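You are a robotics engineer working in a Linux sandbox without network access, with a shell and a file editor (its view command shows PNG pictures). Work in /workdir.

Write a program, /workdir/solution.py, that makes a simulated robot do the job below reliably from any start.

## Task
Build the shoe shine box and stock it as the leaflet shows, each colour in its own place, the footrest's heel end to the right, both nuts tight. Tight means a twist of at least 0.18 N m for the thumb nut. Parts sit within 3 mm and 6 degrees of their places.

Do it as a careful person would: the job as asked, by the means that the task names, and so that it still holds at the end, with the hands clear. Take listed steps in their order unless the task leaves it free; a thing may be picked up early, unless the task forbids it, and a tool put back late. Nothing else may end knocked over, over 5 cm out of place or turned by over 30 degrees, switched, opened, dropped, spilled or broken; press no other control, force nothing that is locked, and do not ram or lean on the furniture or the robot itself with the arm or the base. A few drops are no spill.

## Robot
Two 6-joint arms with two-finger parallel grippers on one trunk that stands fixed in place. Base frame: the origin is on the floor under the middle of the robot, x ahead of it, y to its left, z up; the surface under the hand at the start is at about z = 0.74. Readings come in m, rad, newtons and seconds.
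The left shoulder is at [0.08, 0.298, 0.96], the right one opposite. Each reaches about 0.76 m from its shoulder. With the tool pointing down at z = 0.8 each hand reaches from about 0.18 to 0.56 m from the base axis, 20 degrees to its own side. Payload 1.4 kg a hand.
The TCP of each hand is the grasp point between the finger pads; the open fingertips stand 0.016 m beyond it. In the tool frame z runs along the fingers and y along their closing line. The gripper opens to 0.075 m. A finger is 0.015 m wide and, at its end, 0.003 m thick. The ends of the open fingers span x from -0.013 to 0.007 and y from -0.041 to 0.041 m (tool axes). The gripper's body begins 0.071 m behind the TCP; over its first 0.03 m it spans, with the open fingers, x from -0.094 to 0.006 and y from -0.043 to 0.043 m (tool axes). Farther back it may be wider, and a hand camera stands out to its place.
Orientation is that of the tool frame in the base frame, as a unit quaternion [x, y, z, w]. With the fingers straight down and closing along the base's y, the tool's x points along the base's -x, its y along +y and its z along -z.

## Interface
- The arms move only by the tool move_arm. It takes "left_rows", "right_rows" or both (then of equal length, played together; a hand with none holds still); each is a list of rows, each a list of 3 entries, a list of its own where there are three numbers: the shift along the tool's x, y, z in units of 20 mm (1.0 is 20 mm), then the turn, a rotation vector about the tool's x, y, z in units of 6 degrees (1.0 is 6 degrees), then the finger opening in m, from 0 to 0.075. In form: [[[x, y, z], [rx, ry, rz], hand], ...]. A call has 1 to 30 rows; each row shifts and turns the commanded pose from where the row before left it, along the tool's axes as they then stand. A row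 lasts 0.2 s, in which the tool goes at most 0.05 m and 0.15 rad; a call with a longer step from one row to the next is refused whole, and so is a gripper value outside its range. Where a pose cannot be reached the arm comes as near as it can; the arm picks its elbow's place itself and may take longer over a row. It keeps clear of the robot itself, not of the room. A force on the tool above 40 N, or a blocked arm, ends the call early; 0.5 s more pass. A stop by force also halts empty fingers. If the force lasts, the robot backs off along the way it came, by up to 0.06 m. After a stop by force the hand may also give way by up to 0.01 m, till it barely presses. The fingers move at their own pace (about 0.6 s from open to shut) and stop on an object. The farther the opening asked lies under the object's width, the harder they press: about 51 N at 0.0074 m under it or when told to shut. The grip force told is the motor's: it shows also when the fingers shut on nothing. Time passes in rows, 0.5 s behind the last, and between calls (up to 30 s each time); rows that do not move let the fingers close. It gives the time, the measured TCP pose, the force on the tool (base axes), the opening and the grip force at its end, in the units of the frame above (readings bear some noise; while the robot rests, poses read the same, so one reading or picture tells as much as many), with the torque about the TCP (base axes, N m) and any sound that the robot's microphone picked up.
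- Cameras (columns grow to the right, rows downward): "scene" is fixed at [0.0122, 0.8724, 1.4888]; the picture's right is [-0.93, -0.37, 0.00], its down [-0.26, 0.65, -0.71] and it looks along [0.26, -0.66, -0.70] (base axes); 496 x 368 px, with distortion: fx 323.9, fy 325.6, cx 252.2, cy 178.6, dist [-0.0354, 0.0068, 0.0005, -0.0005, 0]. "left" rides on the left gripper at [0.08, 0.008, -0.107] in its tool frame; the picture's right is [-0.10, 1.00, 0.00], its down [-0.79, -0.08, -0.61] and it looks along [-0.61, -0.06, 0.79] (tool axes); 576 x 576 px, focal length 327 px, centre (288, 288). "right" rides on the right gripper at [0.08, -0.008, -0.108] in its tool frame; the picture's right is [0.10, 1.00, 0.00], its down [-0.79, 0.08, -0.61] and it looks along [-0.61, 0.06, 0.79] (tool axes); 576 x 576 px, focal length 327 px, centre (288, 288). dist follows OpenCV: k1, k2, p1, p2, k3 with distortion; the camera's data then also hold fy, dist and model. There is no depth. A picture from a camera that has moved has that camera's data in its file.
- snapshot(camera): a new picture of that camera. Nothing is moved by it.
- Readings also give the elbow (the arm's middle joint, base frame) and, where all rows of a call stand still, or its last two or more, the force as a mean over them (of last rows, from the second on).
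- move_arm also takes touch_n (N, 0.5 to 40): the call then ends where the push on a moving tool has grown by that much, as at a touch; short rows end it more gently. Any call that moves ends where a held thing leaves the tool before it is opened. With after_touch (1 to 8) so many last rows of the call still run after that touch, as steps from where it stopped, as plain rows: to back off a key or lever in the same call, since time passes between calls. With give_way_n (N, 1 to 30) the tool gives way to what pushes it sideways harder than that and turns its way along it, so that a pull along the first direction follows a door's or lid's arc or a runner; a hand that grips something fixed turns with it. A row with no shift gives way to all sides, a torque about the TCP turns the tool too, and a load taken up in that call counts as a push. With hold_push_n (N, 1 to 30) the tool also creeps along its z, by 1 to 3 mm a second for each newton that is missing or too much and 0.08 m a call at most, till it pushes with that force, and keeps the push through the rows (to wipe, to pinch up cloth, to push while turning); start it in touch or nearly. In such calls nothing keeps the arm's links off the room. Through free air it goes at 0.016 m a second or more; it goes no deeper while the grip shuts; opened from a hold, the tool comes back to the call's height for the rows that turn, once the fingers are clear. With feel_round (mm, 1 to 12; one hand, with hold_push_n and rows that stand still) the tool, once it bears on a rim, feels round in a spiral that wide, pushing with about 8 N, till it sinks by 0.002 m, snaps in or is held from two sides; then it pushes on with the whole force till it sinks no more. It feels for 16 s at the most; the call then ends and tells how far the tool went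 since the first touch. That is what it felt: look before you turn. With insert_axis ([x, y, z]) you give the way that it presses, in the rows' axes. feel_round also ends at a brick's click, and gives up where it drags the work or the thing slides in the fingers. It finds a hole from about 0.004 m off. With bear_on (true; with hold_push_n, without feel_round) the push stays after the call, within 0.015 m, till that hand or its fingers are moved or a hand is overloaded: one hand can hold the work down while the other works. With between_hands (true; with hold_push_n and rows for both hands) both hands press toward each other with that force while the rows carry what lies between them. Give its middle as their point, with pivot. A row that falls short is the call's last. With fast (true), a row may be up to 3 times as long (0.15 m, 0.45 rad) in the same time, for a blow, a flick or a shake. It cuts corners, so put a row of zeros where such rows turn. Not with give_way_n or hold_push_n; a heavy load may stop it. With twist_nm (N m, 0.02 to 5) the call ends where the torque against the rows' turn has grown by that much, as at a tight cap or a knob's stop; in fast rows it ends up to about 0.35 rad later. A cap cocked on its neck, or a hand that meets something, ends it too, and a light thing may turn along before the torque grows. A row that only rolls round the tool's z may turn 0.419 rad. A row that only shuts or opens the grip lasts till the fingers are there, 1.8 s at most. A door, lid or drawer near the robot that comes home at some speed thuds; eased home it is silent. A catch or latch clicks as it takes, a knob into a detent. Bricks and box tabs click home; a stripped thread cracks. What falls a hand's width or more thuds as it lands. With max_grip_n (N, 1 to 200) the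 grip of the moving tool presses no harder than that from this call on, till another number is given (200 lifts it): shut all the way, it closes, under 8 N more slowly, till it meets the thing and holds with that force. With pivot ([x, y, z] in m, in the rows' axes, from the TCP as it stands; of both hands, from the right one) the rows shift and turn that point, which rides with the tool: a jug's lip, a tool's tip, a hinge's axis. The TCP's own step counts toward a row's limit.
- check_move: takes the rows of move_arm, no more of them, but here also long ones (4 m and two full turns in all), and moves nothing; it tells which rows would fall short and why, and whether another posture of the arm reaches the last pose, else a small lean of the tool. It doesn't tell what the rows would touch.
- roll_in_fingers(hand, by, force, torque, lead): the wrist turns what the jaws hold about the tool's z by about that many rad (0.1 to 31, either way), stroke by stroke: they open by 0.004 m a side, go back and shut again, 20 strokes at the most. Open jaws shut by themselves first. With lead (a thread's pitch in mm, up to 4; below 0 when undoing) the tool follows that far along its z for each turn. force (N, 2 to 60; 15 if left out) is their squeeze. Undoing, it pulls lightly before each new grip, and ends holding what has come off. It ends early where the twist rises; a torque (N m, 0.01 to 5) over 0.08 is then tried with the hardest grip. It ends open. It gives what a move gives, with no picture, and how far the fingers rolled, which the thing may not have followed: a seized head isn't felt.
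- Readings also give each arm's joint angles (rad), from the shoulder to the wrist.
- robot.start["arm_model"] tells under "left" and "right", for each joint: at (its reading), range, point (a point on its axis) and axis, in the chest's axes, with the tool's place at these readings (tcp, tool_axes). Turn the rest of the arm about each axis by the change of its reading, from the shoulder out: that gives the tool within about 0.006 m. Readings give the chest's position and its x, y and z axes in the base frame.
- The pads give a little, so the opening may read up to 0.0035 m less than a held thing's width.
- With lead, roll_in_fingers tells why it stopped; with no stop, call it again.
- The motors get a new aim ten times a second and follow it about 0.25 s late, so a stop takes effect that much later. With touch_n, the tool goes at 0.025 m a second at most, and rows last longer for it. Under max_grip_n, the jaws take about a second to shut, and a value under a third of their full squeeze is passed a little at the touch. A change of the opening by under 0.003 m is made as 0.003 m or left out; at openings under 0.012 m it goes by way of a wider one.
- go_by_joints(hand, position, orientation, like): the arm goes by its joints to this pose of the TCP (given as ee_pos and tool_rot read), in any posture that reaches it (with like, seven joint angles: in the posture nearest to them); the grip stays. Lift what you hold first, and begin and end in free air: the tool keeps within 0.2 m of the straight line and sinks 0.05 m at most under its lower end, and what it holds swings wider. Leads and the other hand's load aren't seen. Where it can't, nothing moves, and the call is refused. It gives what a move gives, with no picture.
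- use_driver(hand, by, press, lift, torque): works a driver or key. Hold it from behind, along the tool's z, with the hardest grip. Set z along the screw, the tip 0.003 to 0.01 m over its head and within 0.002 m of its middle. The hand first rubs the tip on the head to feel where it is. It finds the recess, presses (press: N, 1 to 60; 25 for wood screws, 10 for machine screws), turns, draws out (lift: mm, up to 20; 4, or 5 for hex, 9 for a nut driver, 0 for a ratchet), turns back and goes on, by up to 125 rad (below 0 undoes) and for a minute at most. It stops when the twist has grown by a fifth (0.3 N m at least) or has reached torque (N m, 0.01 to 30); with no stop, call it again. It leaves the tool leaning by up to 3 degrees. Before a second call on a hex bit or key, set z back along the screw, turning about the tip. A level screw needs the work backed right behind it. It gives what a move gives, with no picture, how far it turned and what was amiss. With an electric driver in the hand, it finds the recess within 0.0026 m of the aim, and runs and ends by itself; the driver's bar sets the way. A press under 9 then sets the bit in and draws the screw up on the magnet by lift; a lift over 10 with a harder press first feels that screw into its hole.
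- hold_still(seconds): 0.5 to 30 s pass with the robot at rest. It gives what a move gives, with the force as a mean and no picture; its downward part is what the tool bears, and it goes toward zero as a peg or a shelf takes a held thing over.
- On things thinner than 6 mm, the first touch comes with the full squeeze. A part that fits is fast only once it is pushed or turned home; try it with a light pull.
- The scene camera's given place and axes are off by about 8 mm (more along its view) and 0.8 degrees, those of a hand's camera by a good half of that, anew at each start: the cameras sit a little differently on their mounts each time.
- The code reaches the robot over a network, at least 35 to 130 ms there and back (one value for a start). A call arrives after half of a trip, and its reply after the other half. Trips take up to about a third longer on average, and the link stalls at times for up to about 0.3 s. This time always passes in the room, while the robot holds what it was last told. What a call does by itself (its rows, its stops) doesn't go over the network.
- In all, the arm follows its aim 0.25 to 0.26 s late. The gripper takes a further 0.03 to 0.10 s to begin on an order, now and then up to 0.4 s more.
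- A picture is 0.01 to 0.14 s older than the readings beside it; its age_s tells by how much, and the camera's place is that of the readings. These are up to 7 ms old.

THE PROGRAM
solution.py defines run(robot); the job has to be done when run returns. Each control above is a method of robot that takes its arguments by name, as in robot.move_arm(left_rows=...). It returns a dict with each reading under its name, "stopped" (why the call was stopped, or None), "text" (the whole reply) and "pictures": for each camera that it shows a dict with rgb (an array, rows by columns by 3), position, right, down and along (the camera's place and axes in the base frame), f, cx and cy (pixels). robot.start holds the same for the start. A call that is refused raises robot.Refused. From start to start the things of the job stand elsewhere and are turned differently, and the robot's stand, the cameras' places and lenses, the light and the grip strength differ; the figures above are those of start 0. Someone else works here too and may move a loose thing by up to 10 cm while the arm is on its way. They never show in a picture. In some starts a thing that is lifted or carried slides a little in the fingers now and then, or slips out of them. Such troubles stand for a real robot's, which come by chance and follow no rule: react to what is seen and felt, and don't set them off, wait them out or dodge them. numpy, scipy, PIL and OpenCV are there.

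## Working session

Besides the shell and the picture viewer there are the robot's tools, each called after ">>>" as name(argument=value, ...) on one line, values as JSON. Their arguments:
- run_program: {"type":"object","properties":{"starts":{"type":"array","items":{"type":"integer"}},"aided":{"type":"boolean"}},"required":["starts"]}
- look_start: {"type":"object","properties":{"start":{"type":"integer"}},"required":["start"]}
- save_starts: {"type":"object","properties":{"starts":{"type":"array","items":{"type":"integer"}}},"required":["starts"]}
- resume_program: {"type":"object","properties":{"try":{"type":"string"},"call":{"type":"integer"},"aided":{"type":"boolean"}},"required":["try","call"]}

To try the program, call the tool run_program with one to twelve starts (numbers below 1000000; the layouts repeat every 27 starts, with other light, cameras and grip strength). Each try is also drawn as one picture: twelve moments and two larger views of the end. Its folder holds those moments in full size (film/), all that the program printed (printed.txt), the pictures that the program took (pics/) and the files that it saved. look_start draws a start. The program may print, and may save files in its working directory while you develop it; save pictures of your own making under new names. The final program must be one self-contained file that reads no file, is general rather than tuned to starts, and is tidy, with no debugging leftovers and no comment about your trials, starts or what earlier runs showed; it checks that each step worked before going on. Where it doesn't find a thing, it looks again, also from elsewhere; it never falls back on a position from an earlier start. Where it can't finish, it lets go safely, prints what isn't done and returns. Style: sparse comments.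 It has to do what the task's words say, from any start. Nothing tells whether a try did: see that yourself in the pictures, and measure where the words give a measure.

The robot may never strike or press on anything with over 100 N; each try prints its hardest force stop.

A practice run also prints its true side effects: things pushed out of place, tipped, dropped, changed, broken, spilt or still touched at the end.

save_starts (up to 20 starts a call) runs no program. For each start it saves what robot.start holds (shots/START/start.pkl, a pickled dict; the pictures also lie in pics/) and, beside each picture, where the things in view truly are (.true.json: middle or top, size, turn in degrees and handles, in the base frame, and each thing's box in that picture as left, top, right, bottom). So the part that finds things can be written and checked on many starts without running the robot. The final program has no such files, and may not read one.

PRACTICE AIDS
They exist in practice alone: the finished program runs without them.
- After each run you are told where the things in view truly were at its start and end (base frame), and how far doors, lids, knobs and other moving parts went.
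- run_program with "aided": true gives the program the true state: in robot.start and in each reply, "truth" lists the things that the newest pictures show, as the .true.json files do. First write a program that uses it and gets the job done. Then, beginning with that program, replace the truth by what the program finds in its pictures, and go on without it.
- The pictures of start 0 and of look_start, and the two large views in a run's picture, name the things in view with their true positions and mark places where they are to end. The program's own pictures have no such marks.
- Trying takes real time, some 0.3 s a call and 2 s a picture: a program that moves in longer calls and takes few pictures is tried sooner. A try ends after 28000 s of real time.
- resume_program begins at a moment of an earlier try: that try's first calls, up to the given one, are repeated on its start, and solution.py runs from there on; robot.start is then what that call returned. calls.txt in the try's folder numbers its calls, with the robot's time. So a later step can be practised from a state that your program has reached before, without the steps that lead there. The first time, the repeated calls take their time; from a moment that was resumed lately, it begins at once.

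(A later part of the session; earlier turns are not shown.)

```bash
cd /workdir; cat src/a_geom.py src/b_parts.py src/c_arm.py
```

```text
import itertools
import math
import re
from collections import namedtuple
from functools import cache, cached_property

import cv2
import numpy as np
from scipy.spatial import ConvexHull
from scipy.spatial.transform import Rotation

cv2.setNumThreads(1)

MM = 0.001
DEG = math.pi / 180
EX, EY, EZ = np.eye(3)


# ---------------------------------------------------------------- frames

def unit(v):
    v = np.asarray(v, float)
    return v / np.maximum(np.linalg.norm(v, axis=-1, keepdims=True), 1e-12)


def cross(a, b):
    a, b = np.asarray(a), np.asarray(b)
    return a[..., [1, 2, 0]] * b[..., [2, 0, 1]] - a[..., [2, 0, 1]] * b[..., [1, 2, 0]]


def turn(w):
    return cv2.Rodrigues(np.asarray(w, float))[0]


def turn_of(R):
    w = np.array([R[2, 1] - R[1, 2], R[0, 2] - R[2, 0], R[1, 0] - R[0, 1]]) / 2
    s, c = math.sqrt(w @ w), (R[0, 0] + R[1, 1] + R[2, 2] - 1) / 2
    if c < -0.9:
        return Rotation.from_matrix(R).as_rotvec()
    return w * (math.atan2(s, c) / s if s > 1e-9 else 1.0)


def frame(p=(0, 0, 0), R=None):
    T = np.eye(4)
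    T[:3, 3] = p
    if R is not None:
        T[:3, :3] = R
    return T


def flat(x, y, z, yaw=0.0):
    return frame((x, y, z), turn(EZ * yaw))


def inv(T):
    R = T[:3, :3].T
    return frame(-R @ T[:3, 3], R)


def apply(T, p):
    return np.asarray(p) @ T[:3, :3].T + T[:3, 3]


def shifted(T, d):
    return frame(T[:3, 3] + d, T[:3, :3])


def nudged(T, d):
    """T shifted by d[:3] and turned about its own origin by d[3:], in the parent's axes."""
    return frame(T[:3, 3] + d[:3], turn(d[3:]) @ T[:3, :3])


def offset(A, B):
    """The nudge that takes B to A."""
    return np.concatenate([A[:3, 3] - B[:3, 3], turn_of(A[:3, :3] @ B[:3, :3].T)])


def yaw_of(T):
    return math.atan2(T[1, 0], T[0, 0])


def wrap(a, period=2 * math.pi):
    return (a + period / 2) % period - period / 2


def norm(v):
    return float(np.linalg.norm(v))


def skew(v):
    return np.array([[0, -v[2], v[1]], [v[2], 0, -v[0]], [-v[1], v[0], 0.0]])


def spread_out(points, most, apart):
    """A choice of the points that covers them evenly."""
    chosen, far = [], np.linalg.norm(points - points.mean(0), axis=1) + 9
    while len(chosen) < most and far.max() > apart:
        chosen.append(points[far.argmax()])
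        far = np.minimum(far, np.linalg.norm(points - chosen[-1], axis=1))
    return np.array(chosen)


# ---------------------------------------------------------------- shapes

class Shape:
    """Edge samples for tracking and convex solids for occlusion and clearance; built in mm."""

    def __init__(self, paint, step=3.0):
        self.paint, self.step = paint, step
        self.rows, self.hulls, self.paints = [], [], []

    def _add(self, p, t, n1=EZ, n2=EZ, radius=0.0, weight=1.0):
        row = np.empty((len(p), 14))
        row[:, :3], row[:, 3:6], row[:, 6:9], row[:, 9:12] = p * MM, t, n1, n2
        row[:, 12], row[:, 13] = radius * MM, weight
        self.rows.append(row)

    def line(self, a, b, n1=EZ, n2=EZ, radius=0.0, weight=1.0):
        a, b = np.array(a, float), np.array(b, float)
        n = max(1, int(round(norm(b - a) / self.step - 0.2)))
        self._add(a + np.outer((np.arange(n) + 0.5) / n, b - a), unit(b - a), n1, n2, radius, weight)

    def path(self, xy, z, weight=1.0):
        for a, b in zip(xy[:-1], xy[1:]):
            self.line((*a, z), (*b, z), weight=weight)

    def rectangle(self, x0, x1, y0, y1, z, weight=1.0):
        self.path([(x0, y0), (x1, y0), (x1, y1), (x0, y1), (x0, y0)], z, weight)

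    def ring(self, x, y, z, r, face=1, radius=0.0, weight=1.0):
        n = max(12, 4 * int(round(1.57 * r / self.step)))
        a = (np.arange(n) + 0.5) * 2 * math.pi / n
        out = np.c_[np.cos(a), np.sin(a), 0 * a]
        self._add(out * (r - radius) + (x, y, z - face * radius), cross(EZ, out), out, EZ * face, radius, weight)

    def solid(self, corners):
        self.hulls.append(np.array(corners, float) * MM)
        self.paints.append(self.paint)

    def block(self, x0, x1, y0, y1, z0, z1, radius=0.0, edges=True, weight=1.0):
        span = np.array([sorted((x0, x1)), sorted((y0, y1)), (z0, z1)], float)
        core = span + np.array([0.3, -0.3]) * radius
        self.solid([(x, y, z) for x in core[0] for y in core[1] for z in core[2]])
        span += np.array([1, -1]) * radius
        for k in range(3 if edges else 0):
            i, j = (k + 1) % 3, (k + 2) % 3
            for si in (0, 1):
                for sj in (0, 1):
                    a = np.zeros(3)
                    a[i], a[j], a[k] = span[i, si], span[j, sj], span[k, 0]
                    b = a.copy()
                    b[k] = span[k, 1]
                    self.line(a, b, np.eye(3)[i] * (2 * si - 1), np.eye(3)[j] * (2 * sj - 1), radius, weight)

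    def rod(self, x, y, z0, z1, r, radius=0.0, ends=(1.0, 1.0), weight=1.0):
        a = np.arange(12) * math.pi / 6
        core = r - 0.3 * radius
        self.solid([(x + core * math.cos(b), y + core * math.sin(b), z) for b in a
                    for z in (z0 + 0.3 * radius, z1 - 0.3 * radius)])
        for side in (1, -1) if weight else ():
            self.line((x, y, z0 + radius), (x, y, z1 - radius), np.zeros(3), EZ * side, r, weight)
        for z, face, w in ((z0, -1, ends[0]), (z1, 1, ends[1])):
            if w:
                self.ring(x, y, z, r, face, radius, w)

    def done(self):
        self.edges = np.vstack(self.rows) if self.rows else np.zeros((0, 14))
        faces = []
        for h in self.hulls:
            eq = ConvexHull(h).equations
            faces.append(eq[np.sort(np.unique(eq.round(6) + 0.0, axis=0, return_index=True)[1])])
        self.planes = np.vstack(faces)
        self.starts = np.cumsum([0] + [len(f) for f in faces[:-1]])
        corners = np.vstack(self.hulls)
        self.lo, self.hi = corners.min(0), corners.max(0)
        self.middle, self.reach = (self.lo + self.hi) / 2, norm(self.hi - self.lo) / 2
        return self

    @cached_property
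    def skin(self):
        """Points over the whole surface, for checking clearances."""
        points = []
        for h in self.hulls:
            lo, hi = h.min(0), h.max(0)
            grid = np.array(list(itertools.product(*(np.linspace(a, b, 2 + int((b - a) / 0.013)) for a, b in zip(lo, hi)))))
            points += [h, grid[np.abs(self.distance(grid) + 0.002) < 0.0021]]
        return spread_out(np.vstack(points), 400, 0.005)

    @cached_property
    def probes(self):
        """Points inside the painted solids, and points just beside the shape."""
        inside = []
        for h in (h for h, paint in zip(self.hulls, self.paints) if paint):
            half, middle = np.ptp(h, axis=0) / 2, (h.max(0) + h.min(0)) / 2
            core = middle + (h - middle) * np.maximum(1 - (0.003 + 0.04 * half) / half, 0)
            inside += [core] + [a + (b - a) * k for a, b in zip(core, core[::-1]) for k in (0.25, 0.5)]
        inside = spread_out(np.vstack(inside), 28, 0.005)
        beside = np.vstack([inside + 0.012 * k * axis for axis in (EX, EY) for k in (1, -1)])
        return inside, spread_out(beside[self.distance(beside) > 0.004], 20, 0.005)

    def outline(self, eye):
        """Edge points, tangents and weights as seen from eye, all in the shape's own frame."""
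        e = self.edges
        p, t, n1, n2, r, w = e[:, :3], e[:, 3:6], e[:, 6:9], e[:, 9:12], e[:, 12], e[:, 13].copy()
        if not r.any():
            return p, t, w
        v = eye - p
        v = v - t * (v * t).sum(1)[:, None]
        d = np.maximum(np.linalg.norm(v, axis=1), 1e-6)
        v = v / d[:, None]
        side, mean = cross(t, v), n1 + n2
        is_rod = ~n1.any(1)
        sign = np.where(is_rod, n2[:, 2], np.sign((side * mean).sum(1)))
        s = np.minimum(r / d, 1.0)[:, None]
        out = side * sign[:, None] * np.sqrt(1 - s * s) + v * s
        f1, f2 = (n1 * v).sum(1) > s[:, 0], (n2 * v).sum(1) > s[:, 0]
        crease = f1 & f2 & ~is_rod & (r > 0)
        out[crease] = unit(mean[crease])
        w[crease] *= np.clip(0.7 * MM / r[crease], 0, 1)
        w[~f1 & ~f2 & ~is_rod & (r > 0)] = 0
        return p + out * r[:, None], t, w

    def entry(self, eye, points, shrink=0.25 * MM):
        """How far along the ray to each point each solid is first met; infinite where it is missed."""
        gap = (self.planes[:, :3] @ eye + self.planes[:, 3] + shrink).astype(np.float32)[:, None]
        rate = (self.planes[:, :3] @ (points - eye).T).astype(np.float32)
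        rate[np.abs(rate) < 1e-9] = 1e-9
        at = -gap / rate
        enter = np.maximum(np.maximum.reduceat(np.where(rate < 0, at, 0), self.starts), 0)
        leave = np.minimum.reduceat(np.where(rate > 0, at, 9), self.starts)
        return np.where(enter < leave, enter, np.inf)

    def hides(self, eye, points, shrink=0.25 * MM):
        """Which of the points lie behind this shape, all in its own frame."""
        ray, to = points - eye, self.middle - eye
        k = np.clip(ray @ to / (ray * ray).sum(1), 0, 1)
        hidden = np.linalg.norm(ray * k[:, None] - to, axis=1) < self.reach - shrink
        if hidden.any():
            hidden[hidden] = self.entry(eye, points[hidden], shrink).min(0) < 1
        return hidden

    def distance(self, points):
        """A lower bound of each point's distance from the shape; below zero inside."""
        d = self.planes[:, :3] @ points.T + self.planes[:, 3:]
        return np.maximum.reduceat(d, self.starts).min(0)


# ---------------------------------------------------------------- the kit

TABLE, TRAY = 0.74, 0.744


def make_box():
    s = Shape('walnut', 4.0)
    for limits in ((-140, 140, -97, -28, 0, 40), (-140, 140, 88, 97, 0, 40), (-140, 140, -97, 97, 0, 9)):
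        s.block(*limits, edges=False)
    for k, y in ((1, 97), (-1, -97)):
        s.line((-140, y, 40), (140, y, 40))
        s.line((-140, y, 0), (140, y, 0), weight=0.2)
        s.block(k * 131.1, k * 140, -97, 97, 0, 40, edges=False)
        s.block(k * 140, k * 166, -30.8, 30.8, 0, 40, edges=False)
        s.path([(k * x, y) for x, y in ((140, -97), (140, -30.8), (166, -30.8), (166, 30.8), (140, 30.8), (140, 97))], 40)
        s.rectangle(k * 146.9, k * 159.55, -20.35, 20.35, 40)
        s.path([(k * x, y) for x, y in (
            (0, -28), (41.6, -28), (41.6, -32), (47.4, -32), (47.4, -28), (131.1, -28), (131.1, 27.1), (135.1, 27.1),
            (135.1, 32.9), (131.1, 32.9), (131.1, 88), (47.4, 88), (47.4, 92), (41.6, 92), (41.6, 88), (0, 88))], 40)
        s.path([(0, -28), (k * 131.1, -28), (k * 131.1, 88), (0, 88)], 9, 0.2)
        for x, y in ((140, 97), (140, -97), (166, 30.8), (166, -30.8)):
            s.line((k * x, y, 0), (k * x, y, 40), weight=0.7)
        for x, y in ((41.6, -28), (47.4, -28), (41.6, 88), (47.4, 88), (131.1, 27.1), (131.1, 32.9)):
            s.line((k * x, y, 9), (k * x, y, 40), weight=0.5)
        for x, r in ((25, 20.85), (75.1, 20.85), (119.15, 6.6)):
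            s.ring(k * x, -63.1, 40, r)
    quarters = ([(x, y) for x in (30, 85, 115, 138) for y in (25, 70, 95)] + [(160, 15)],
                [(x, y) for x in (30, 90, 140) for y in (115, 135)] + [(x, y) for x in (165, 185) for y in (60, 100)] + [(190, 15)])
    s.probes = [np.array([(i * x, j * y, 22) for x, y in q for i in (1, -1) for j in (1, -1)]) * MM for q in quarters]
    return s.done()


def make_tray(half, holders):
    s = Shape('tray', 8.0)
    s.block(-173, 173, -half, half, 0, 3.7, edges=False)
    for k in (1, -1):
        s.block(-173, 173, k * half, k * (half - 3), 0, 11.7, edges=False)
        s.block(k * 173, k * 170, -half, half, 0, 11.7, edges=False)
        s.line((-161, k * half, 11.8), (161, k * half, 11.8))
        s.line((k * 173, 12 - half, 11.8), (k * 173, half - 12, 11.8))
    s.paint = None
    for x, y, length, width, height in holders:
        s.block(x - length / 2, x + length / 2, y - width / 2, y + width / 2, 4, 4 + height, edges=False)
    return s.done()


PARTS_HOLDERS = ([(x, 99, 24, 23, 12) for x in (-100, 100)] + [(x, 55, 24, 24, 12) for x in (-115, -35, 35, 115)]
                 + [(x, 5, 54, 26, 16) for x in (30, 115)] + [(x, -75.5, 10, 70, 10) for x in (-110, 110)])
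STOCK_HOLDERS = [(-139, y, 32, 32, 24) for y in (-50, 50)]


def make_leaflet():
    s = Shape(None, 12.0)
    up = np.array([math.sin(33 * DEG), 0, math.cos(33 * DEG)])
    corners = [EY * y + up * h for y, h in ((-210, 2), (210, 2), (210, 309), (-210, 309))]
    s.solid(corners + [(190, y, 0) for y in (-210, 210)])
    for a, b in zip(corners, corners[1:] + corners[:1]):
        s.line(a - EX, b - EX)
    for y in range(-202, 203, 101):
        s.line(EY * y + up * 8 - EX, EY * y + up * 276 - EX, weight=0.5)
    for h in (95, 186):
        s.line(EY * -202 + up * h - EX, EY * 202 + up * h - EX, weight=0.5)
    return s.done()


def make_divider(half, notches, notched_top):
    s = Shape('beech')
    t, height, mid = 2.5, 30.5, 15.2
    xs = [-half] + [x + k * 3 for x in notches for k in (-1, 1)] + [half]
    cut, whole = (height, 0) if notched_top else (0, height)
    s.block(-half, half, -t, t, *sorted((mid, whole)), edges=False)
    for a, b in zip(xs[::2], xs[1::2]):
        s.block(a, b, -t, t, 0, height, edges=False)
        for y in (-t, t):
            s.line((a, y, cut), (b, y, cut), weight=0.6)
    for y in (-t, t):
        s.line((-half, y, whole), (half, y, whole), weight=0.6)
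        for x in xs:
            s.line((x, y, cut), (x, y, whole if abs(x) == half else mid), weight=1.5)
        for x in notches:
            s.line((x - 3, y, mid), (x + 3, y, mid))
    for x, z in [(x, cut) for x in xs] + [(half, whole), (-half, whole)]:
        s.line((x, -t, z), (x, t, z), weight=2)
    return s.done()


def make_upright():
    s = Shape('beech')
    s.block(-8, 8, -25, 25, 29.3, 111.3, 1.3)
    s.block(-6, 6, -20, 20, 0, 30)
    s.paint = None
    s.rod(0, 0, 111, 137, 2.9, ends=(0, 0.7), weight=0.7)
    return s.done()


def make_footrest():
    s = Shape('walnut', 4.0)
    s.block(-168, 168, -25, 25, 0, 12)
    s.step = 2.0
    for x in (-153.3, 153.3):
        s.ring(x, 0, 12, 4)
    s.paint, s.step = 'black', 4.0
    arc = np.linspace(-90, 90, 11) * DEG
    heel = [(60.5, -21)] + [(105 + 20.3 * math.cos(a), 21 * math.sin(a)) for a in arc] + [(60.5, 21)]
    half = [(19.9, 13), (17.7, 17.9), (13, 20.2), (-70.3, 24), (-120, 13), (-123.9, 10.7), (-125.3, 6.5)]
    for pad, z in ((heel, 25.7), (half + [(x, -y) for x, y in half[::-1]], 19.8)):
        s.path(pad + pad[:1], z)
        s.path(pad + pad[:1], 12, 0.5)
        s.solid([(x, y, h) for x, y in pad for h in (12, z)])
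    return s.done()


def make_nut():
    s = Shape('brass', 2.0)
    s.rod(0, 0, 0, 12, 12.5, ends=(0.3, 1), weight=0.5)
    s.ring(0, 0, 12, 3.2)
    s.ring(0, 0, 0, 3.2, -1)
    return s.done()


def make_jar():
    s = Shape(None)
    s.rod(0, 0, 0, 31, 19.8, 0.5, ends=(0.6, 0))
    s.paint = 'own'
    s.rod(0, 0, 31.1, 46, 19.9, 1.2, ends=(0.3, 1))
    return s.done()


def make_dauber():
    s = Shape(None, 2.5)
    s.rod(0, 0, 0, 24, 6, ends=(1, 0))
    s.paint = 'own'
    s.rod(0, 0, 24, 56, 6, ends=(0, 0))
    s.rod(0, 0, 56, 64, 12.1, 0.7, ends=(1, 0))
    s.paint = 'tuft'
    s.rod(0, 0, 64, 78, 11.2, 2, ends=(0, 0.2), weight=0.3)
    return s.done()


def make_brush():
    s = Shape('own')
    s.block(-39, 39, -24, 24, 26, 48, 3.5)
    s.paint = None
    s.block(-35, 35, -20, 20, 0, 27, weight=0.15)
    return s.done()


def make_carton():
    s = Shape('own')
    s.block(-39, 39, -24, 24, 0, 64)
    return s.done()


def make_flask():
    s = Shape('white')
    s.block(-39, 39, -24, 24, 0, 63.5, 4)
    s.paint = 'teal'
    s.rod(0, 0, 63.5, 83, 14.2, 1.5, ends=(0.7, 1))
    return s.done()


# ---------------------------------------------------------------- the robot's body

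# Sections of a finger: z, x of its back edge, y of its inner face and of its outer face.
FINGER = ((15.4, -4.9, -0.5, 2.7), (6, -14.1, 0.05, 4.55), (-6, -24.9, 0.7, 6.4), (-20, -37.5, 1.5, 10.9),
          (-35, -50.4, 2.3, 17.3), (-48, -70.4, 3.0, 22.7), (-57, -93, 3.5, 24.5), (-67, -93, 3.7, 24.5))
FINGER_FRONT, PAD = 5.8, 8 * MM


def finger_rings(gap, side):
    return [np.array([(x, side * (gap * 500 + y), z) for x, y in
                      ((FINGER_FRONT, inner), (FINGER_FRONT, outer), (back, outer), (back, inner))])
            for z, back, inner, outer in FINGER]


@cache
def make_hand(gap_mm):
    s = Shape(None)
    for side in (1, -1):
        rings = finger_rings(gap_mm * MM, side)
        for i, j in ((0, 2), (2, 4), (4, 5), (5, 7)):
            s.solid(np.vstack(rings[i:j + 1]))
        for a, b in zip(rings[:4], rings[1:5]):
            s.line(a[1], b[1])
            s.line(a[3], b[3])
        s.line(rings[0][0], rings[0][1], weight=2)
    s.block(-94, 6, -43, 43, -95, -64, edges=False)
    s.rod(-44, 0, -215, -95, 32, ends=(0, 0), weight=0)
    return s.done()


@cache
def hand_balls(gap_mm):
    """Balls (x, y, z, radius) that cover a hand with its camera; the fingers' come first."""
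    balls, sections = [], np.array(FINGER[::-1])
    for z in (13.8, 10, 5.5, 0, -6, -13, -21, -31, -43, -57):
        back, inner, outer = (np.interp(z, sections[:, 0], sections[:, k]) for k in (1, 2, 3))
        r = (outer - inner) / 2
        for x in np.linspace(back + r, FINGER_FRONT - r, 1 + math.ceil((FINGER_FRONT - back - 2 * r) / (2 + 1.5 * r))):
            balls += [(x, side * (gap_mm / 2 + inner + r), z, r) for side in (1, -1)]
    balls += [(x, y, -80, 16) for x in (-81, -62, -44, -26, -7) for y in (-29, -10, 10, 29)]
    balls += [(-44, 0, z, r) for z, r in ((-115, 34), (-145, 36), (-175, 44))]
    balls += [(x, 0, -115, 12) for x in (0, 20, 40, 60)] + [(86, y, -116, 19) for y in (-7, 7)]
    return np.array(balls) * MM


@cache
def make_stalk():
    s = Shape(None)
    s.block(-20, 80, -12, 12, -122, -108, edges=False)
    s.block(73, 99, -21, 21, -130, -102, edges=False)
    return s.done()


@cache
def make_link(length_mm, radius_mm):
    s = Shape(None)
    s.rod(0, 0, -radius_mm, length_mm + radius_mm, radius_mm, ends=(0, 0), weight=0)
    return s.done()


@cache
def make_trunk():
    s = Shape(None)
    s.block(-100, 182, -375, 375, 800, 895, edges=False)
    for y in (-300, 300):
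        s.rod(60, y, 880, 1000, 62, ends=(0, 0), weight=0)
    return s.done()


# ---------------------------------------------------------------- arm geometry

UPPER, FORE, WRIST, NOSE, CRANK = 0.264, (0.245, 0.06), 0.074, 0.1663, 0.044
LIMIT = np.array([[-1.7, -1.536, -1.536, -1.536, -1.536, -2.059], [1.7, 2.059, 1.483, 1.536, 1.536, 2.059]])
FLANGE = np.array([[0, 0, 1], [0, 1, 0], [-1, 0, 0.0]])
DOWN = np.diag([-1.0, 1.0, -1.0])


def about(axis, angles):
    i, j = (axis + 1) % 3, (axis + 2) % 3
    R = np.zeros(np.shape(angles) + (3, 3))
    R[..., axis, axis] = 1
    R[..., i, i] = R[..., j, j] = np.cos(angles)
    R[..., j, i] = np.sin(angles)
    R[..., i, j] = -R[..., j, i]
    return R


def chain(q):
    """Tool poses, joint points and joint axes for joint angles (..., 6), from the foot of the arm."""
    R1 = about(2, q[..., 0])
    R2, R3, R4 = (R1 @ about(1, q[..., 1:k].sum(-1)) for k in (2, 3, 4))
    R5 = R4 @ about(2, q[..., 4])
    R6 = R5 @ about(0, q[..., 5])
    shoulder = 0.02 * R1[..., 0]
    elbow = shoulder + UPPER * R2[..., 2]
    wrist = elbow + FORE[0] * R3[..., 0] + FORE[1] * R3[..., 2]
    knuckle = wrist + WRIST * R4[..., 0]
    T = np.zeros(q.shape[:-1] + (4, 4))
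    T[..., :3, :3], T[..., :3, 3], T[..., 3, 3] = R6 @ FLANGE, knuckle + NOSE * R6[..., 0] - CRANK * R6[..., 2], 1
    points = np.stack([0 * shoulder, shoulder, elbow, wrist, knuckle, knuckle], -2)
    axes = np.stack([R1[..., 2], R1[..., 1], R1[..., 1], R1[..., 1], R4[..., 2], R5[..., 0]], -2)
    return T, points, axes


def solve_chain(T):
    """Joint angles for tool poses (..., 4, 4), and the room left to the nearest limit (below zero: none)."""
    R, a = T[..., :3, :3], T[..., :3, 2]
    k = T[..., :3, 3] - NOSE * a - CRANK * R[..., 0]
    q1 = np.arctan2(k[..., 1], k[..., 0])
    c, s = np.cos(q1), np.sin(q1)
    q5 = np.arcsin(np.clip(c * a[..., 1] - s * a[..., 0], -1, 1))
    dip = wrap(np.arctan2(-a[..., 2], c * a[..., 0] + s * a[..., 1]) - 1) + 1
    x, z = np.hypot(k[..., 0], k[..., 1]) - 0.02 - WRIST * np.cos(dip), k[..., 2] + WRIST * np.sin(dip)
    fore = math.hypot(*FORE)
    bend = (x * x + z * z - UPPER ** 2 - fore ** 2) / (2 * UPPER * fore)
    angle = np.arccos(np.clip(bend, -1, 1))
    q2 = np.arctan2(x, z) - np.arctan2(fore * np.sin(angle), UPPER + fore * np.cos(angle))
    q3 = angle - math.atan2(*FORE)
    rest = np.swapaxes(about(2, q1) @ about(1, dip) @ about(2, q5), -1, -2) @ R
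    q = np.stack([q1, q2, q3, dip - q2 - q3, q5, np.arctan2(rest[..., 2, 1], rest[..., 1, 1])], -1)
    room = np.minimum(q - LIMIT[0], LIMIT[1] - q).min(-1)
    return q, np.minimum(room, np.where(bend < 1, angle - 0.2, 0.8 - bend))


def gravity(T, points, axes):
    """Rough torques that the arm's own weight puts on its joints."""
    hand = T[..., :3, 3] - 0.1 * T[..., :3, 2] - CRANK * T[..., :3, 0]
    mid = (points[..., 1:3, :] + points[..., 2:4, :]) / 2
    torque = np.zeros(points.shape[:-1])
    for at, mass, last in ((mid[..., 0, :], 1.3, 2), (mid[..., 1, :], 1.0, 3), (points[..., 4, :], 0.7, 4), (hand, 0.8, 6)):
        lever = at[..., None, :] - points[..., :last, :]
        torque[..., :last] += 9.81 * mass * cross(axes[..., :last, :], lever)[..., 2] * -1
    return torque


def moved_to(point, origin):
    """Turns a nudge about origin into the same nudge about point."""
    M = np.eye(6)
    M[:3, 3:] = -skew(point - origin)
    return M


class Linkage:
    """One arm's readings, and the errors that lie between them and where the hand truly is."""

    OFFSET, JITTER, SLACK, SAG, FOOT, MOUNT = (slice(a, b) for a, b in zip((0, 6, 12, 18, 24, 30), range(6, 37, 6)))
    USUAL = MM * np.array([0] * 12 + [-2.8, -0.8, -0.2, -0.5, -1.2, -1.3] + [0, 0.6, 0, 6, 14, 0]
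                          + [0, 0, 0, 2, -14, 0] + [0] * 6)
    SPREAD = MM * np.array([30] * 6 + [0.8, 0.7, 0.7, 0.9, 1.1, 1.3] + [1.5, 1, 1, 1, 1, 1] + [0, 1, 1.5, 5, 8, 0]
                           + [7, 7, 7, 7, 7, 0] + [5, 5, 5, 11, 11, 11])

    def __init__(self, name, start):
        self.name, self.side = name, 1 if name == 'left' else -1
        self.foot = frame(np.round(start['chest position'], 3) + (0.06, 0.3 * self.side, 0))
        self.errors, self.slack, self.q = self.USUAL.copy(), np.zeros(6), None
        self.read(start)
        self.mount = inv(self.foot @ chain(self.q)[0]) @ camera_of(start['pictures'][name])

    def read(self, reply):
        a, k = np.array(reply[self.name + '_joint angles']), self.side
        q = np.array([-k * a[0], a[1], a[3] - math.pi / 2, a[4], k * (a[5] - math.pi / 2), -k * a[6]])
        self.passed(self.sharpened(q, np.zeros(3), reply[self.name + '_ee_pos'], 0.7))
        self.gap, self.force = reply[self.name + '_finger_gap'], np.array(reply[self.name + '_force'])
        self.squeeze = reply[self.name + '_finger_force']

    def passed(self, q):
        if self.q is not None:
            self.slack = np.clip(self.slack + (q - self.q) / np.maximum(-self.errors[self.SLACK], 1.5 * MM), -1, 1)
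        self.q = q

    def sharpened(self, q, point, position, trust):
        """Joint angles made finer by the position read for a point of the hand."""
        T, points, axes = chain(q)
        at = apply(T, point)
        J = cross(axes, at - points).T
        return q + J.T @ np.linalg.solve(J @ J.T + (0.15 / trust) ** 2 * np.eye(3), position - self.foot[:3, 3] - at)

    def bent(self, q, slack):
        e = self.errors
        return e[self.OFFSET] + e[self.JITTER] + e[self.SLACK] * slack + e[self.SAG] * gravity(*chain(q))

    @property
    def stand(self):
        return nudged(self.foot, self.errors[self.FOOT])

    @property
    def lens(self):
        return nudged(self.mount, self.errors[self.MOUNT])

    @property
    def pose(self):
        return self.stand @ chain(self.q + self.bent(self.q, self.slack))[0]

    def nudge(self, d):
        self.errors += d

    def sway(self, point, size, camera=False):
        """How a thing riding on the hand at this point moves with the unknowns."""
        stand = self.stand
        T, points, axes = chain(self.q + self.bent(self.q, self.slack))
        torque = gravity(T, points, axes)
        T, axes = stand @ T, axes @ stand[:3, :3].T
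        J = np.vstack([cross(axes, point - apply(stand, points)).T, axes.T])
        mount = moved_to(point, apply(T, self.lens[:3, 3])) @ np.kron(np.eye(2), T[:3, :3])
        A = np.zeros((6, size))
        A[:, self.span] = np.hstack([J, J, J * self.slack, J * torque, moved_to(point, stand[:3, 3]), mount * camera])
        return A


def camera_of(picture):
    U, _, Vt = np.linalg.svd(np.c_[picture['right'], picture['down'], picture['along']])
    return frame(picture['position'], U @ Vt)
```

```bash
cd /workdir; cat src/e_motion.py src/h_job.py
```

```text
# ---------------------------------------------------------------- moving an arm

OPEN = 0.075


def tool_down(x, y, z, yaw=0.0, pitch=0.0):
    return frame((x, y, z), turn(EZ * yaw * DEG) @ turn(-EY * pitch * DEG) @ DOWN)


def between(corners, step=0.03):
    """Joint angles along straight lines through the corners."""
    path = [corners[0][None]]
    for a, b in zip(corners[:-1], corners[1:]):
        n = int(np.abs(b - a).max() / step) + 1
        path.append(a + np.outer(np.arange(1, n + 1) / n, b - a))
    return np.vstack(path)


def paced(path, pace):
    """The path cut into rows that start and end gently."""
    T = chain(path)[0]
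    steps = np.maximum(np.linalg.norm(np.diff(T[:, :3, 3], axis=0), axis=1),
                       np.linalg.norm(np.diff(T[:, :3, :3], axis=0), axis=(1, 2)) / 4.5)
    way = np.r_[0, np.cumsum(steps + 1e-9)]
    for n in itertools.count(1):
        k = np.arange(n)
        speeds = np.minimum(1, np.minimum(0.4 * (k + 1), 0.3 * (n - k)))
        if speeds.sum() * pace >= way[-1]:
            at = np.r_[0, np.cumsum(speeds)] / speeds.sum() * way[-1]
            return np.column_stack([np.interp(at, way, joint) for joint in path.T])


class Arm(Linkage):
    """Follows paths of true joint angles, aiming ahead of each joint by what its friction takes."""

    DRAG = MM * np.array([4.5, 13, 10, 7, 7.5, 7])
    STIFFNESS = np.array([80, 80, 80, 10, 10, 10])

    def __init__(self, name, world):
        super().__init__(name, world.robot.start)
        self.world, self.aim, self.opening, self.white = world, self.q, OPEN, None
        self.lag = np.outer((-1, 0, 1), self.DRAG)
        self.hand, self.held = Thing('hand', make_hand(75)), None
        self.hand.parent, self.hand.local = self, np.eye(4)

    @property
    def angles(self):
        return self.q + self.bent(self.q, self.slack)

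    def solve(self, T):
        return solve_chain(inv(self.stand) @ T)

    def tool_at(self, angles):
        return self.stand @ chain(angles)[0]

    def bodies(self, angles=None):
        T, points, axes = chain(self.angles if angles is None else angles)
        T, points, across = self.stand @ T, apply(self.stand, points), self.stand[:3, :3] @ axes[1]
        found = [(make_hand(round(self.gap / MM)), T), (make_stalk(), T)]
        for a, b in zip(points[1:4], points[2:5]):
            z = unit(b - a)
            found.append((make_link(round(norm(b - a) / MM), 42), frame(a, np.c_[cross(across, z), across, z])))
        return found

    def anchor(self):
        """Make the commanded pose the one that is read, which also ends any push."""
        T = self.foot @ chain(np.clip(self.q, LIMIT[0] + 0.01, LIMIT[1] - 0.01))[0]
        self.aim = solve_chain(inv(self.foot) @ T)[0]
        self.world.call('go_by_joints', hand=self.name, position=T[:3, 3].tolist(),
                        orientation=Rotation.from_matrix(T[:3, :3]).as_quat().tolist())

    def send(self, aims, **options):
        """Play one row for each aim; tells why the arm was stopped, if it was."""
        poses = chain(np.vstack([self.aim, aims]))[0]
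        steps = [inv(a) @ b for a, b in zip(poses[:-1], poses[1:])]
        rows = []
        for D in steps:
            shift, w = D[:3, 3], turn_of(D[:3, :3])
            n = int(max(norm(shift) / 0.049, norm(w) / 0.148)) + 1
            rows += [[(turn(-w * k / n) @ shift / n / 0.02).tolist(), (w / n / (6 * DEG)).tolist(), self.opening] for k in range(n)]
        for i in range(0, len(rows), 30):
            stopped = self.world.call('move_arm', **{self.name + '_rows': rows[i:i + 30]}, **options)['stopped']
            if stopped:
                self.anchor()
                return stopped
        self.aim = np.array(aims[-1])

    def glide(self, path, pace=0.034, learn=True, **options):
        path = paced(between(np.vstack([self.angles, path])), pace)
        ways, way, last = [], np.zeros(6, int), path[0]
        for angles in path[1:]:
            moved = np.abs(angles - last) > 0.4 * MM
            way, last = np.where(moved, np.sign(angles - last), way).astype(int), np.where(moved, angles, last)
            ways.append(way)
        ways = np.array(ways)
        reads = path[1:] - self.bent(path[1:], np.where(ways, ways, self.slack))
        aims = reads + self.lag[ways + 1, np.arange(6)]
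        stopped = self.send(np.vstack([aims, aims[-1], aims[-1], reads[-1] + self.lag[1]]), **options)
        if not stopped:
            run = (way * (path[-1] - path)).max(0)
            self.slack = np.where(run > 0.012, way, self.slack)
            if learn:
                self.lag[way + 1, np.arange(6)] += 0.2 * np.abs(way) * np.clip(reads[-1] - self.q, -0.008, 0.008)
                self.lag[1] = (self.lag[0] + self.lag[2]) / 2
        return stopped

    def line(self, *poses):
        """Joint angles along straight lines of the tool from where it is through these poses."""
        way = [self.pose]
        for T in poses:
            start, d = way[-1], offset(T, way[-1])
            n = int(max(norm(d[:3]) / 0.005, norm(d[3:]) / 0.03)) + 1
            way += [nudged(start, d * k / n) for k in range(1, n + 1)]
        return np.clip(self.solve(np.array(way[1:]))[0], *LIMIT)

    def settle(self, T, within=0.5 * MM, tries=4, **options):
        for _ in range(tries):
            d = offset(T, self.pose)
            if norm(d[:3]) + 0.05 * norm(d[3:]) < within:
                break
            stopped = self.glide(self.line(T), 0.02, **options)
            if stopped:
                return stopped

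    def grip(self, opening, **options):
        self.opening = float(np.clip(opening, 0, OPEN))
        self.send([self.aim], **options)


# ---------------------------------------------------------------- the job

# The leaflet's steps as (part, x, y, z, yaw, height of the rim that it passes), in the box's frame; in mm and degrees.
STEPS = ([('long divider', 0, 30, 9, 0, 40)] + [('short divider', x, 30, 9, 90, 40) for x in (44.5, -44.5)]
         + [(f'{colour} brush', x, -0.25, 9, 0, 40) for colour, x in (('black', -89.05), ('brown', 0), ('natural', 89.05))]
         + [(name, x, 60.25, 9, 0, 40) for name, x in (('blue carton', -89.05), ('flask', 0), ('green carton', 89.05))]
         + [(f'{colour} jar', x, -63.1, 21, 0, 40) for colour, x in (('black', -75.1), ('brown', -25), ('oxblood', 25), ('neutral', 75.1))]
         + [('black dauber', -119.15, -63.1, 15, 0, 40), ('natural dauber', 119.15, -63.1, 15, 0, 40)]
         + [('upright', x, 0, 10.7, 0, 40) for x in (153.2, -153.2)] + [('footrest', 0, 0, 122, 0, 147.5)]
         + [('nut', x, 0, 134, 0, 147.5) for x in (-153.3, 153.3)])
LOOSE = ('brush', 'carton', 'flask')


def patch(pose, x0, x1, y0, y1, step=0.05):
    return apply(pose, np.array([(x, y, 0.03) for x in np.arange(x0, x1 + 0.001, step) for y in np.arange(y0, y1 + 0.001, step)]))


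class Job(Planner):
    def travel(self, arm, angles, pace=0.034):
        stopped = arm.glide(self.route(arm, angles), pace)
        if stopped:
            raise Trouble(f'the {arm.name} arm was stopped: {stopped}')

    def park(self, arm):
        home = arm.solve(tool_down(0.25, 0.44 * arm.side, 1.02, 20 * arm.side, 8))[0]
        if np.abs(home - arm.angles).max() > 0.1:
            self.travel(arm, home)

    def overlook(self, arm, points, views, count, near=0.33):
        self.park(self.other(arm))
        for _ in range(count):
            self.travel(arm, self.lookout(arm, points, views, near))
            views.append(self.picture(arm))

    def survey(self):
        views = []
        for arm in self.arms:
            arm.anchor()
            self.belief.reset(arm.hand.span, spread(0.2, 0.2, 0.05, 0.05))
        for arm in self.arms:
            own = []
            self.overlook(arm, patch(flat(0, 0.1 * arm.side, TABLE), 0.3, 0.65, -0.3, 0.3), own, 4, 0.5)
            arm.white = table_colour(own)
            views += own
        if not (self.find_box(views[::4] + views) and self.find_fixtures(views)):
            raise Trouble('the box and the trays were not found')
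        for arm, tray in zip(self.arms[::-1], self.trays[::-1]):
            self.overlook(arm, patch(tray.pose, -0.2, 0.3, -0.15, 0.15), views, 4)
        self.revisit(views, lambda v: [self.box] + self.trays)
        for part in self.parts:
            self.find(part, views, (self.aisle, -0.19, 0.42, -0.65, 0.65), [flat(0, 0, TRAY + (0.008 if part.kind == 'footrest' else 0.001))])
        for kind in ('brush', 'jar'):
            self.tell_colours(kind, views)
        self.surveyed = True
        return views

    def slide(self, arm, *poses, pace=0.02):
        stopped = arm.glide(arm.line(*poses), pace)
        if stopped:
            raise Trouble(f'the {arm.name} arm was stopped: {stopped}')

    def rise(self, arm, height):
        goal = self.lifted(arm, arm.angles, height)
        self.slide(arm, arm.tool_at(goal), pace=0.025)

    def grasp(self, arm, part, grasp, width, skew=(0, 0)):
        """Look at the part from just above, go down around it and shut the fingers."""
        self.park(self.other(arm))
        tool = skewed(part.pose @ grasp, *skew)
        hover = max(0.04, apply(part.pose, part.shape.skin)[:, 2].max() - tool[2, 3] + 0.03)
        arm.opening = opening_for(width, PICK_GAP, skew)
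        self.travel(arm, self.lifted(arm, arm.solve(tool)[0], hover))
        view = self.picture(arm)
        for tray in self.trays:
            self.track(view, tray)
        if not self.track(view, part, 0.45, spread(8, 1, 1, 0 if part.folds == ROUND else 6)):
            raise Trouble(f'the {part.name} is not where it was')
        tool = skewed(part.pose @ grasp, *skew)
        self.slide(arm, raised(tool, 0.6 * hover), tool)
        log('at grasp', part.name, offset(arm.pose, tool) * 1e3)
        arm.grip(0)
        log('gripped', arm.gap * 1e3, arm.squeeze, offset(arm.pose, tool) * 1e3)

    def move_box(self):
        goal = self.box_berth()
        for _ in range(6):
            d = offset(goal, self.box.pose)
            log('box off', d * 1e3)
            if norm(d[:3]) < 0.012 and abs(d[5]) < 4 * DEG:
                return
            path, free = self.box_path(goal, self.floor_plan(self.box))
            arm, k, count = self.box_grip(path)
            log('path', len(path), free * 1e3, arm.name, k // 14, k % 14, count)
            self.grasp(arm, self.box, self.box.grasps[k], self.box.widths[k])
            hold = inv(self.box.pose) @ arm.pose
            arm.glide(arm.solve(path[1:count] @ hold)[0], 0.016, learn=False)
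            aim = end = path[count - 1] @ hold
            for _ in range(3):
                d = offset(end, arm.pose) * (1, 1, 0, 0, 0, 1)
                log('dragged', offset(end, arm.pose) * 1e3, arm.force)
                if norm(d[:3]) < 0.004 and abs(d[5]) < 1.5 * DEG:
                    break
                aim = nudged(aim, d)
                arm.glide(arm.line(aim), 0.016, learn=False)
            arm.anchor()
            pose = arm.pose @ inv(hold)
            arm.grip(self.box.widths[k] + PICK_GAP)
            self.put(self.box, flat(*pose[:2, 3], TABLE, yaw_of(pose)), spread(6, 0, 0, 3))
            self.rise(arm, 0.07)
            view = self.picture(arm)
            self.track(view, self.box, slack=spread(15, 0, 0, 8))

    def pick(self, part, leg):
        arm = leg.arm
        self.grasp(arm, part, leg.grasp, leg.width, leg.skew)
        if not -0.006 < arm.gap - leg.width < 0.004:
            raise Trouble(f'the {part.name} was missed')
        tool = arm.pose
        slip = offset(inv(tool) @ part.pose @ leg.grasp, np.eye(4)) * (1, 0, 1, 0, 1, 0)
        self.put(part, tool @ nudged(np.eye(4), slip) @ inv(leg.grasp), np.zeros((6, 6)), arm)
        self.loosen_in_hand(part, 2 if any(leg.skew) else 1)
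        arm.held = part
        self.rise(arm, 0.04)
        view = self.picture(arm)
        self.track(view, part)
        log('in hand', offset(part.local @ leg.grasp, np.eye(4)) * 1e3)

    def loosen_in_hand(self, part, scale):
        M = moved_to(part.local[:3, 3], PAD * EZ)
        self.belief.widen(part.span, M @ np.diag([1.2 * MM, 0.3 * MM, 1.2 * MM, 0.4 * DEG, 1.5 * DEG, 0.5 * DEG]) ** 2 @ M.T * scale ** 2)

    def observe(self, arm):
        view = self.picture(arm)
        for thing in [self.box] + self.trays:
            self.track(view, thing)
        self.track(view, arm.held)

    def error(self, part, goal, base):
        """Where the part is, as a nudge from its goal; both are in the frame of the base."""
        d = offset(inv(base.pose) @ part.pose, goal)
        if part.folds == ROUND:
            d[3:] = cross(EZ, (inv(base.pose) @ part.pose)[:3, 2])
        return d

    def tool_for(self, part, goal, base, height=0.0):
        return base.pose @ shifted(goal, height * EZ) @ inv(part.local)

    def feel_in(self, arm):
        arm.anchor()
        rows = [[[0, 0, 0], [0, 0, 0], arm.opening]] * 3
        self.call('move_arm', **{arm.name + '_rows': rows}, hold_push_n=6, feel_round=3, insert_axis=(-arm.pose[2, :3]).tolist())
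        arm.anchor()

    def put_in(self, part, goal, depth):
        """Lower the held part by depth into its seat in the box."""
        arm, box = part.parent, self.box
        error, tool = (lambda: self.error(part, goal, box)), (lambda height: self.tool_for(part, goal, box, height))
        self.travel(arm, self.lifted(arm, arm.solve(tool(depth + 0.005))[0], 0.02))
        for attempt in range(8):
            self.observe(arm)
            for _ in range(3):
                self.slide(arm, tool(depth + 0.006))
                self.observe(arm)
                log('low', error() * 1e3)
                if norm(error()[:2]) < 0.0015:
                    break
            self.slide(arm, tool(depth - 0.007), pace=0.005)
            log('tried', error() * 1e3, arm.force)
            if error()[2] > depth - 0.004 and part.kind not in LOOSE:
                self.feel_in(arm)
                log('felt', error() * 1e3, arm.force)
            if 0.002 < error()[2] < depth - 0.004:
                self.slide(arm, tool(-0.004), pace=0.008)
                log('down', error() * 1e3, arm.force)
            self.loosen(box, spread(0.4, 0, 0, 0.15))
            self.loosen_in_hand(part, 0.4)
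            self.observe(arm)
            log('seen', error() * 1e3)
            if error()[2] < 0.004 and norm(error()[:2]) < 0.0022:
                return
            arm.anchor()
            self.slide(arm, raised(arm.pose, depth + 0.01 - error()[2]), pace=0.012)
        raise Trouble(f'the {part.name} does not go in')

    def put_down(self, part, spot):
        arm = part.parent
        self.travel(arm, self.lifted(arm, arm.solve(raised(spot, 0.005) @ inv(part.local))[0], 0.025))
        self.observe(arm)
        self.slide(arm, raised(spot, 0.008) @ inv(part.local), raised(spot, -0.003) @ inv(part.local), pace=0.008)

    def release(self, part, base):
        arm = part.parent
        arm.anchor()
        self.put(part, part.pose, spread(1.5, 1.5, 1.5, 0 if part.folds == ROUND else 1.5), base)
        arm.held, bodies, width = None, self.obstacles(arm, part), arm.gap
        gaps = [g for g in (0.02, 0.014, 0.01) if self.clearance(arm, arm.angles[None], bodies, min(width + g, OPEN))[0] > 0.0012]
        arm.grip(width + (gaps + [FREE_GAP])[0])
        self.rise(arm, max(0.035, apply(part.pose, part.shape.skin)[:, 2].max() - arm.pose[2, 3] + 0.03))
        view = self.picture(arm)
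        self.track(view, self.box)
        return self.track(view, part, slack=spread(4, 3, 2, 0 if part.folds == ROUND else 3))

    def install(self, name, x, y, z, yaw, rim):
        seat = flat(x * MM, y * MM, z * MM, yaw * DEG)
        end = self.box.pose @ seat
        part = min((p for p in self.parts if p.name == name and p.seat is None), key=lambda p: norm(p.pose[:2, 3] - end[:2, 3]))
        for _ in range(4):
            stops = [self.box.pose @ flat(-x * MM, 0, z * MM)] * (name == 'upright' and x > 0 and part.parent is None)
            stops += [self.box.pose @ flat(u, 0, 0.1418) for u in (0, -0.05) if name == 'nut' and part.parent is None]
            costs = part.costs + 20 * (name == 'nut') * (part.grasps[:, 2, 2] > -0.999)
            leg, spot = self.plan(part, self.box.pose @ seat, costs, stops)
            log('PLAN', name, leg.merit, leg.arm.name, leg.grasp[:3, 3] * 1e3, math.acos(-leg.grasp[2, 2]) / DEG, leg.skew, spot is not None and spot[:3, 3] * 1e3)
            self.pick(part, leg)
            if spot is not None and not (name == 'upright' and any(spot is s for s in stops)):
                self.put_down(part, spot @ leg.twin)
                self.release(part, None)
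                continue
            goal = (seat if spot is None else inv(self.box.pose) @ spot) @ leg.twin
            if name == 'nut':
                return part, goal
            self.put_in(part, goal, (rim - z) * MM)
            self.release(part, self.box)
            log('RESULT', name, self.error(part, goal, self.box) * 1e3)
            if spot is None:
                part.seat = seat
                return
```

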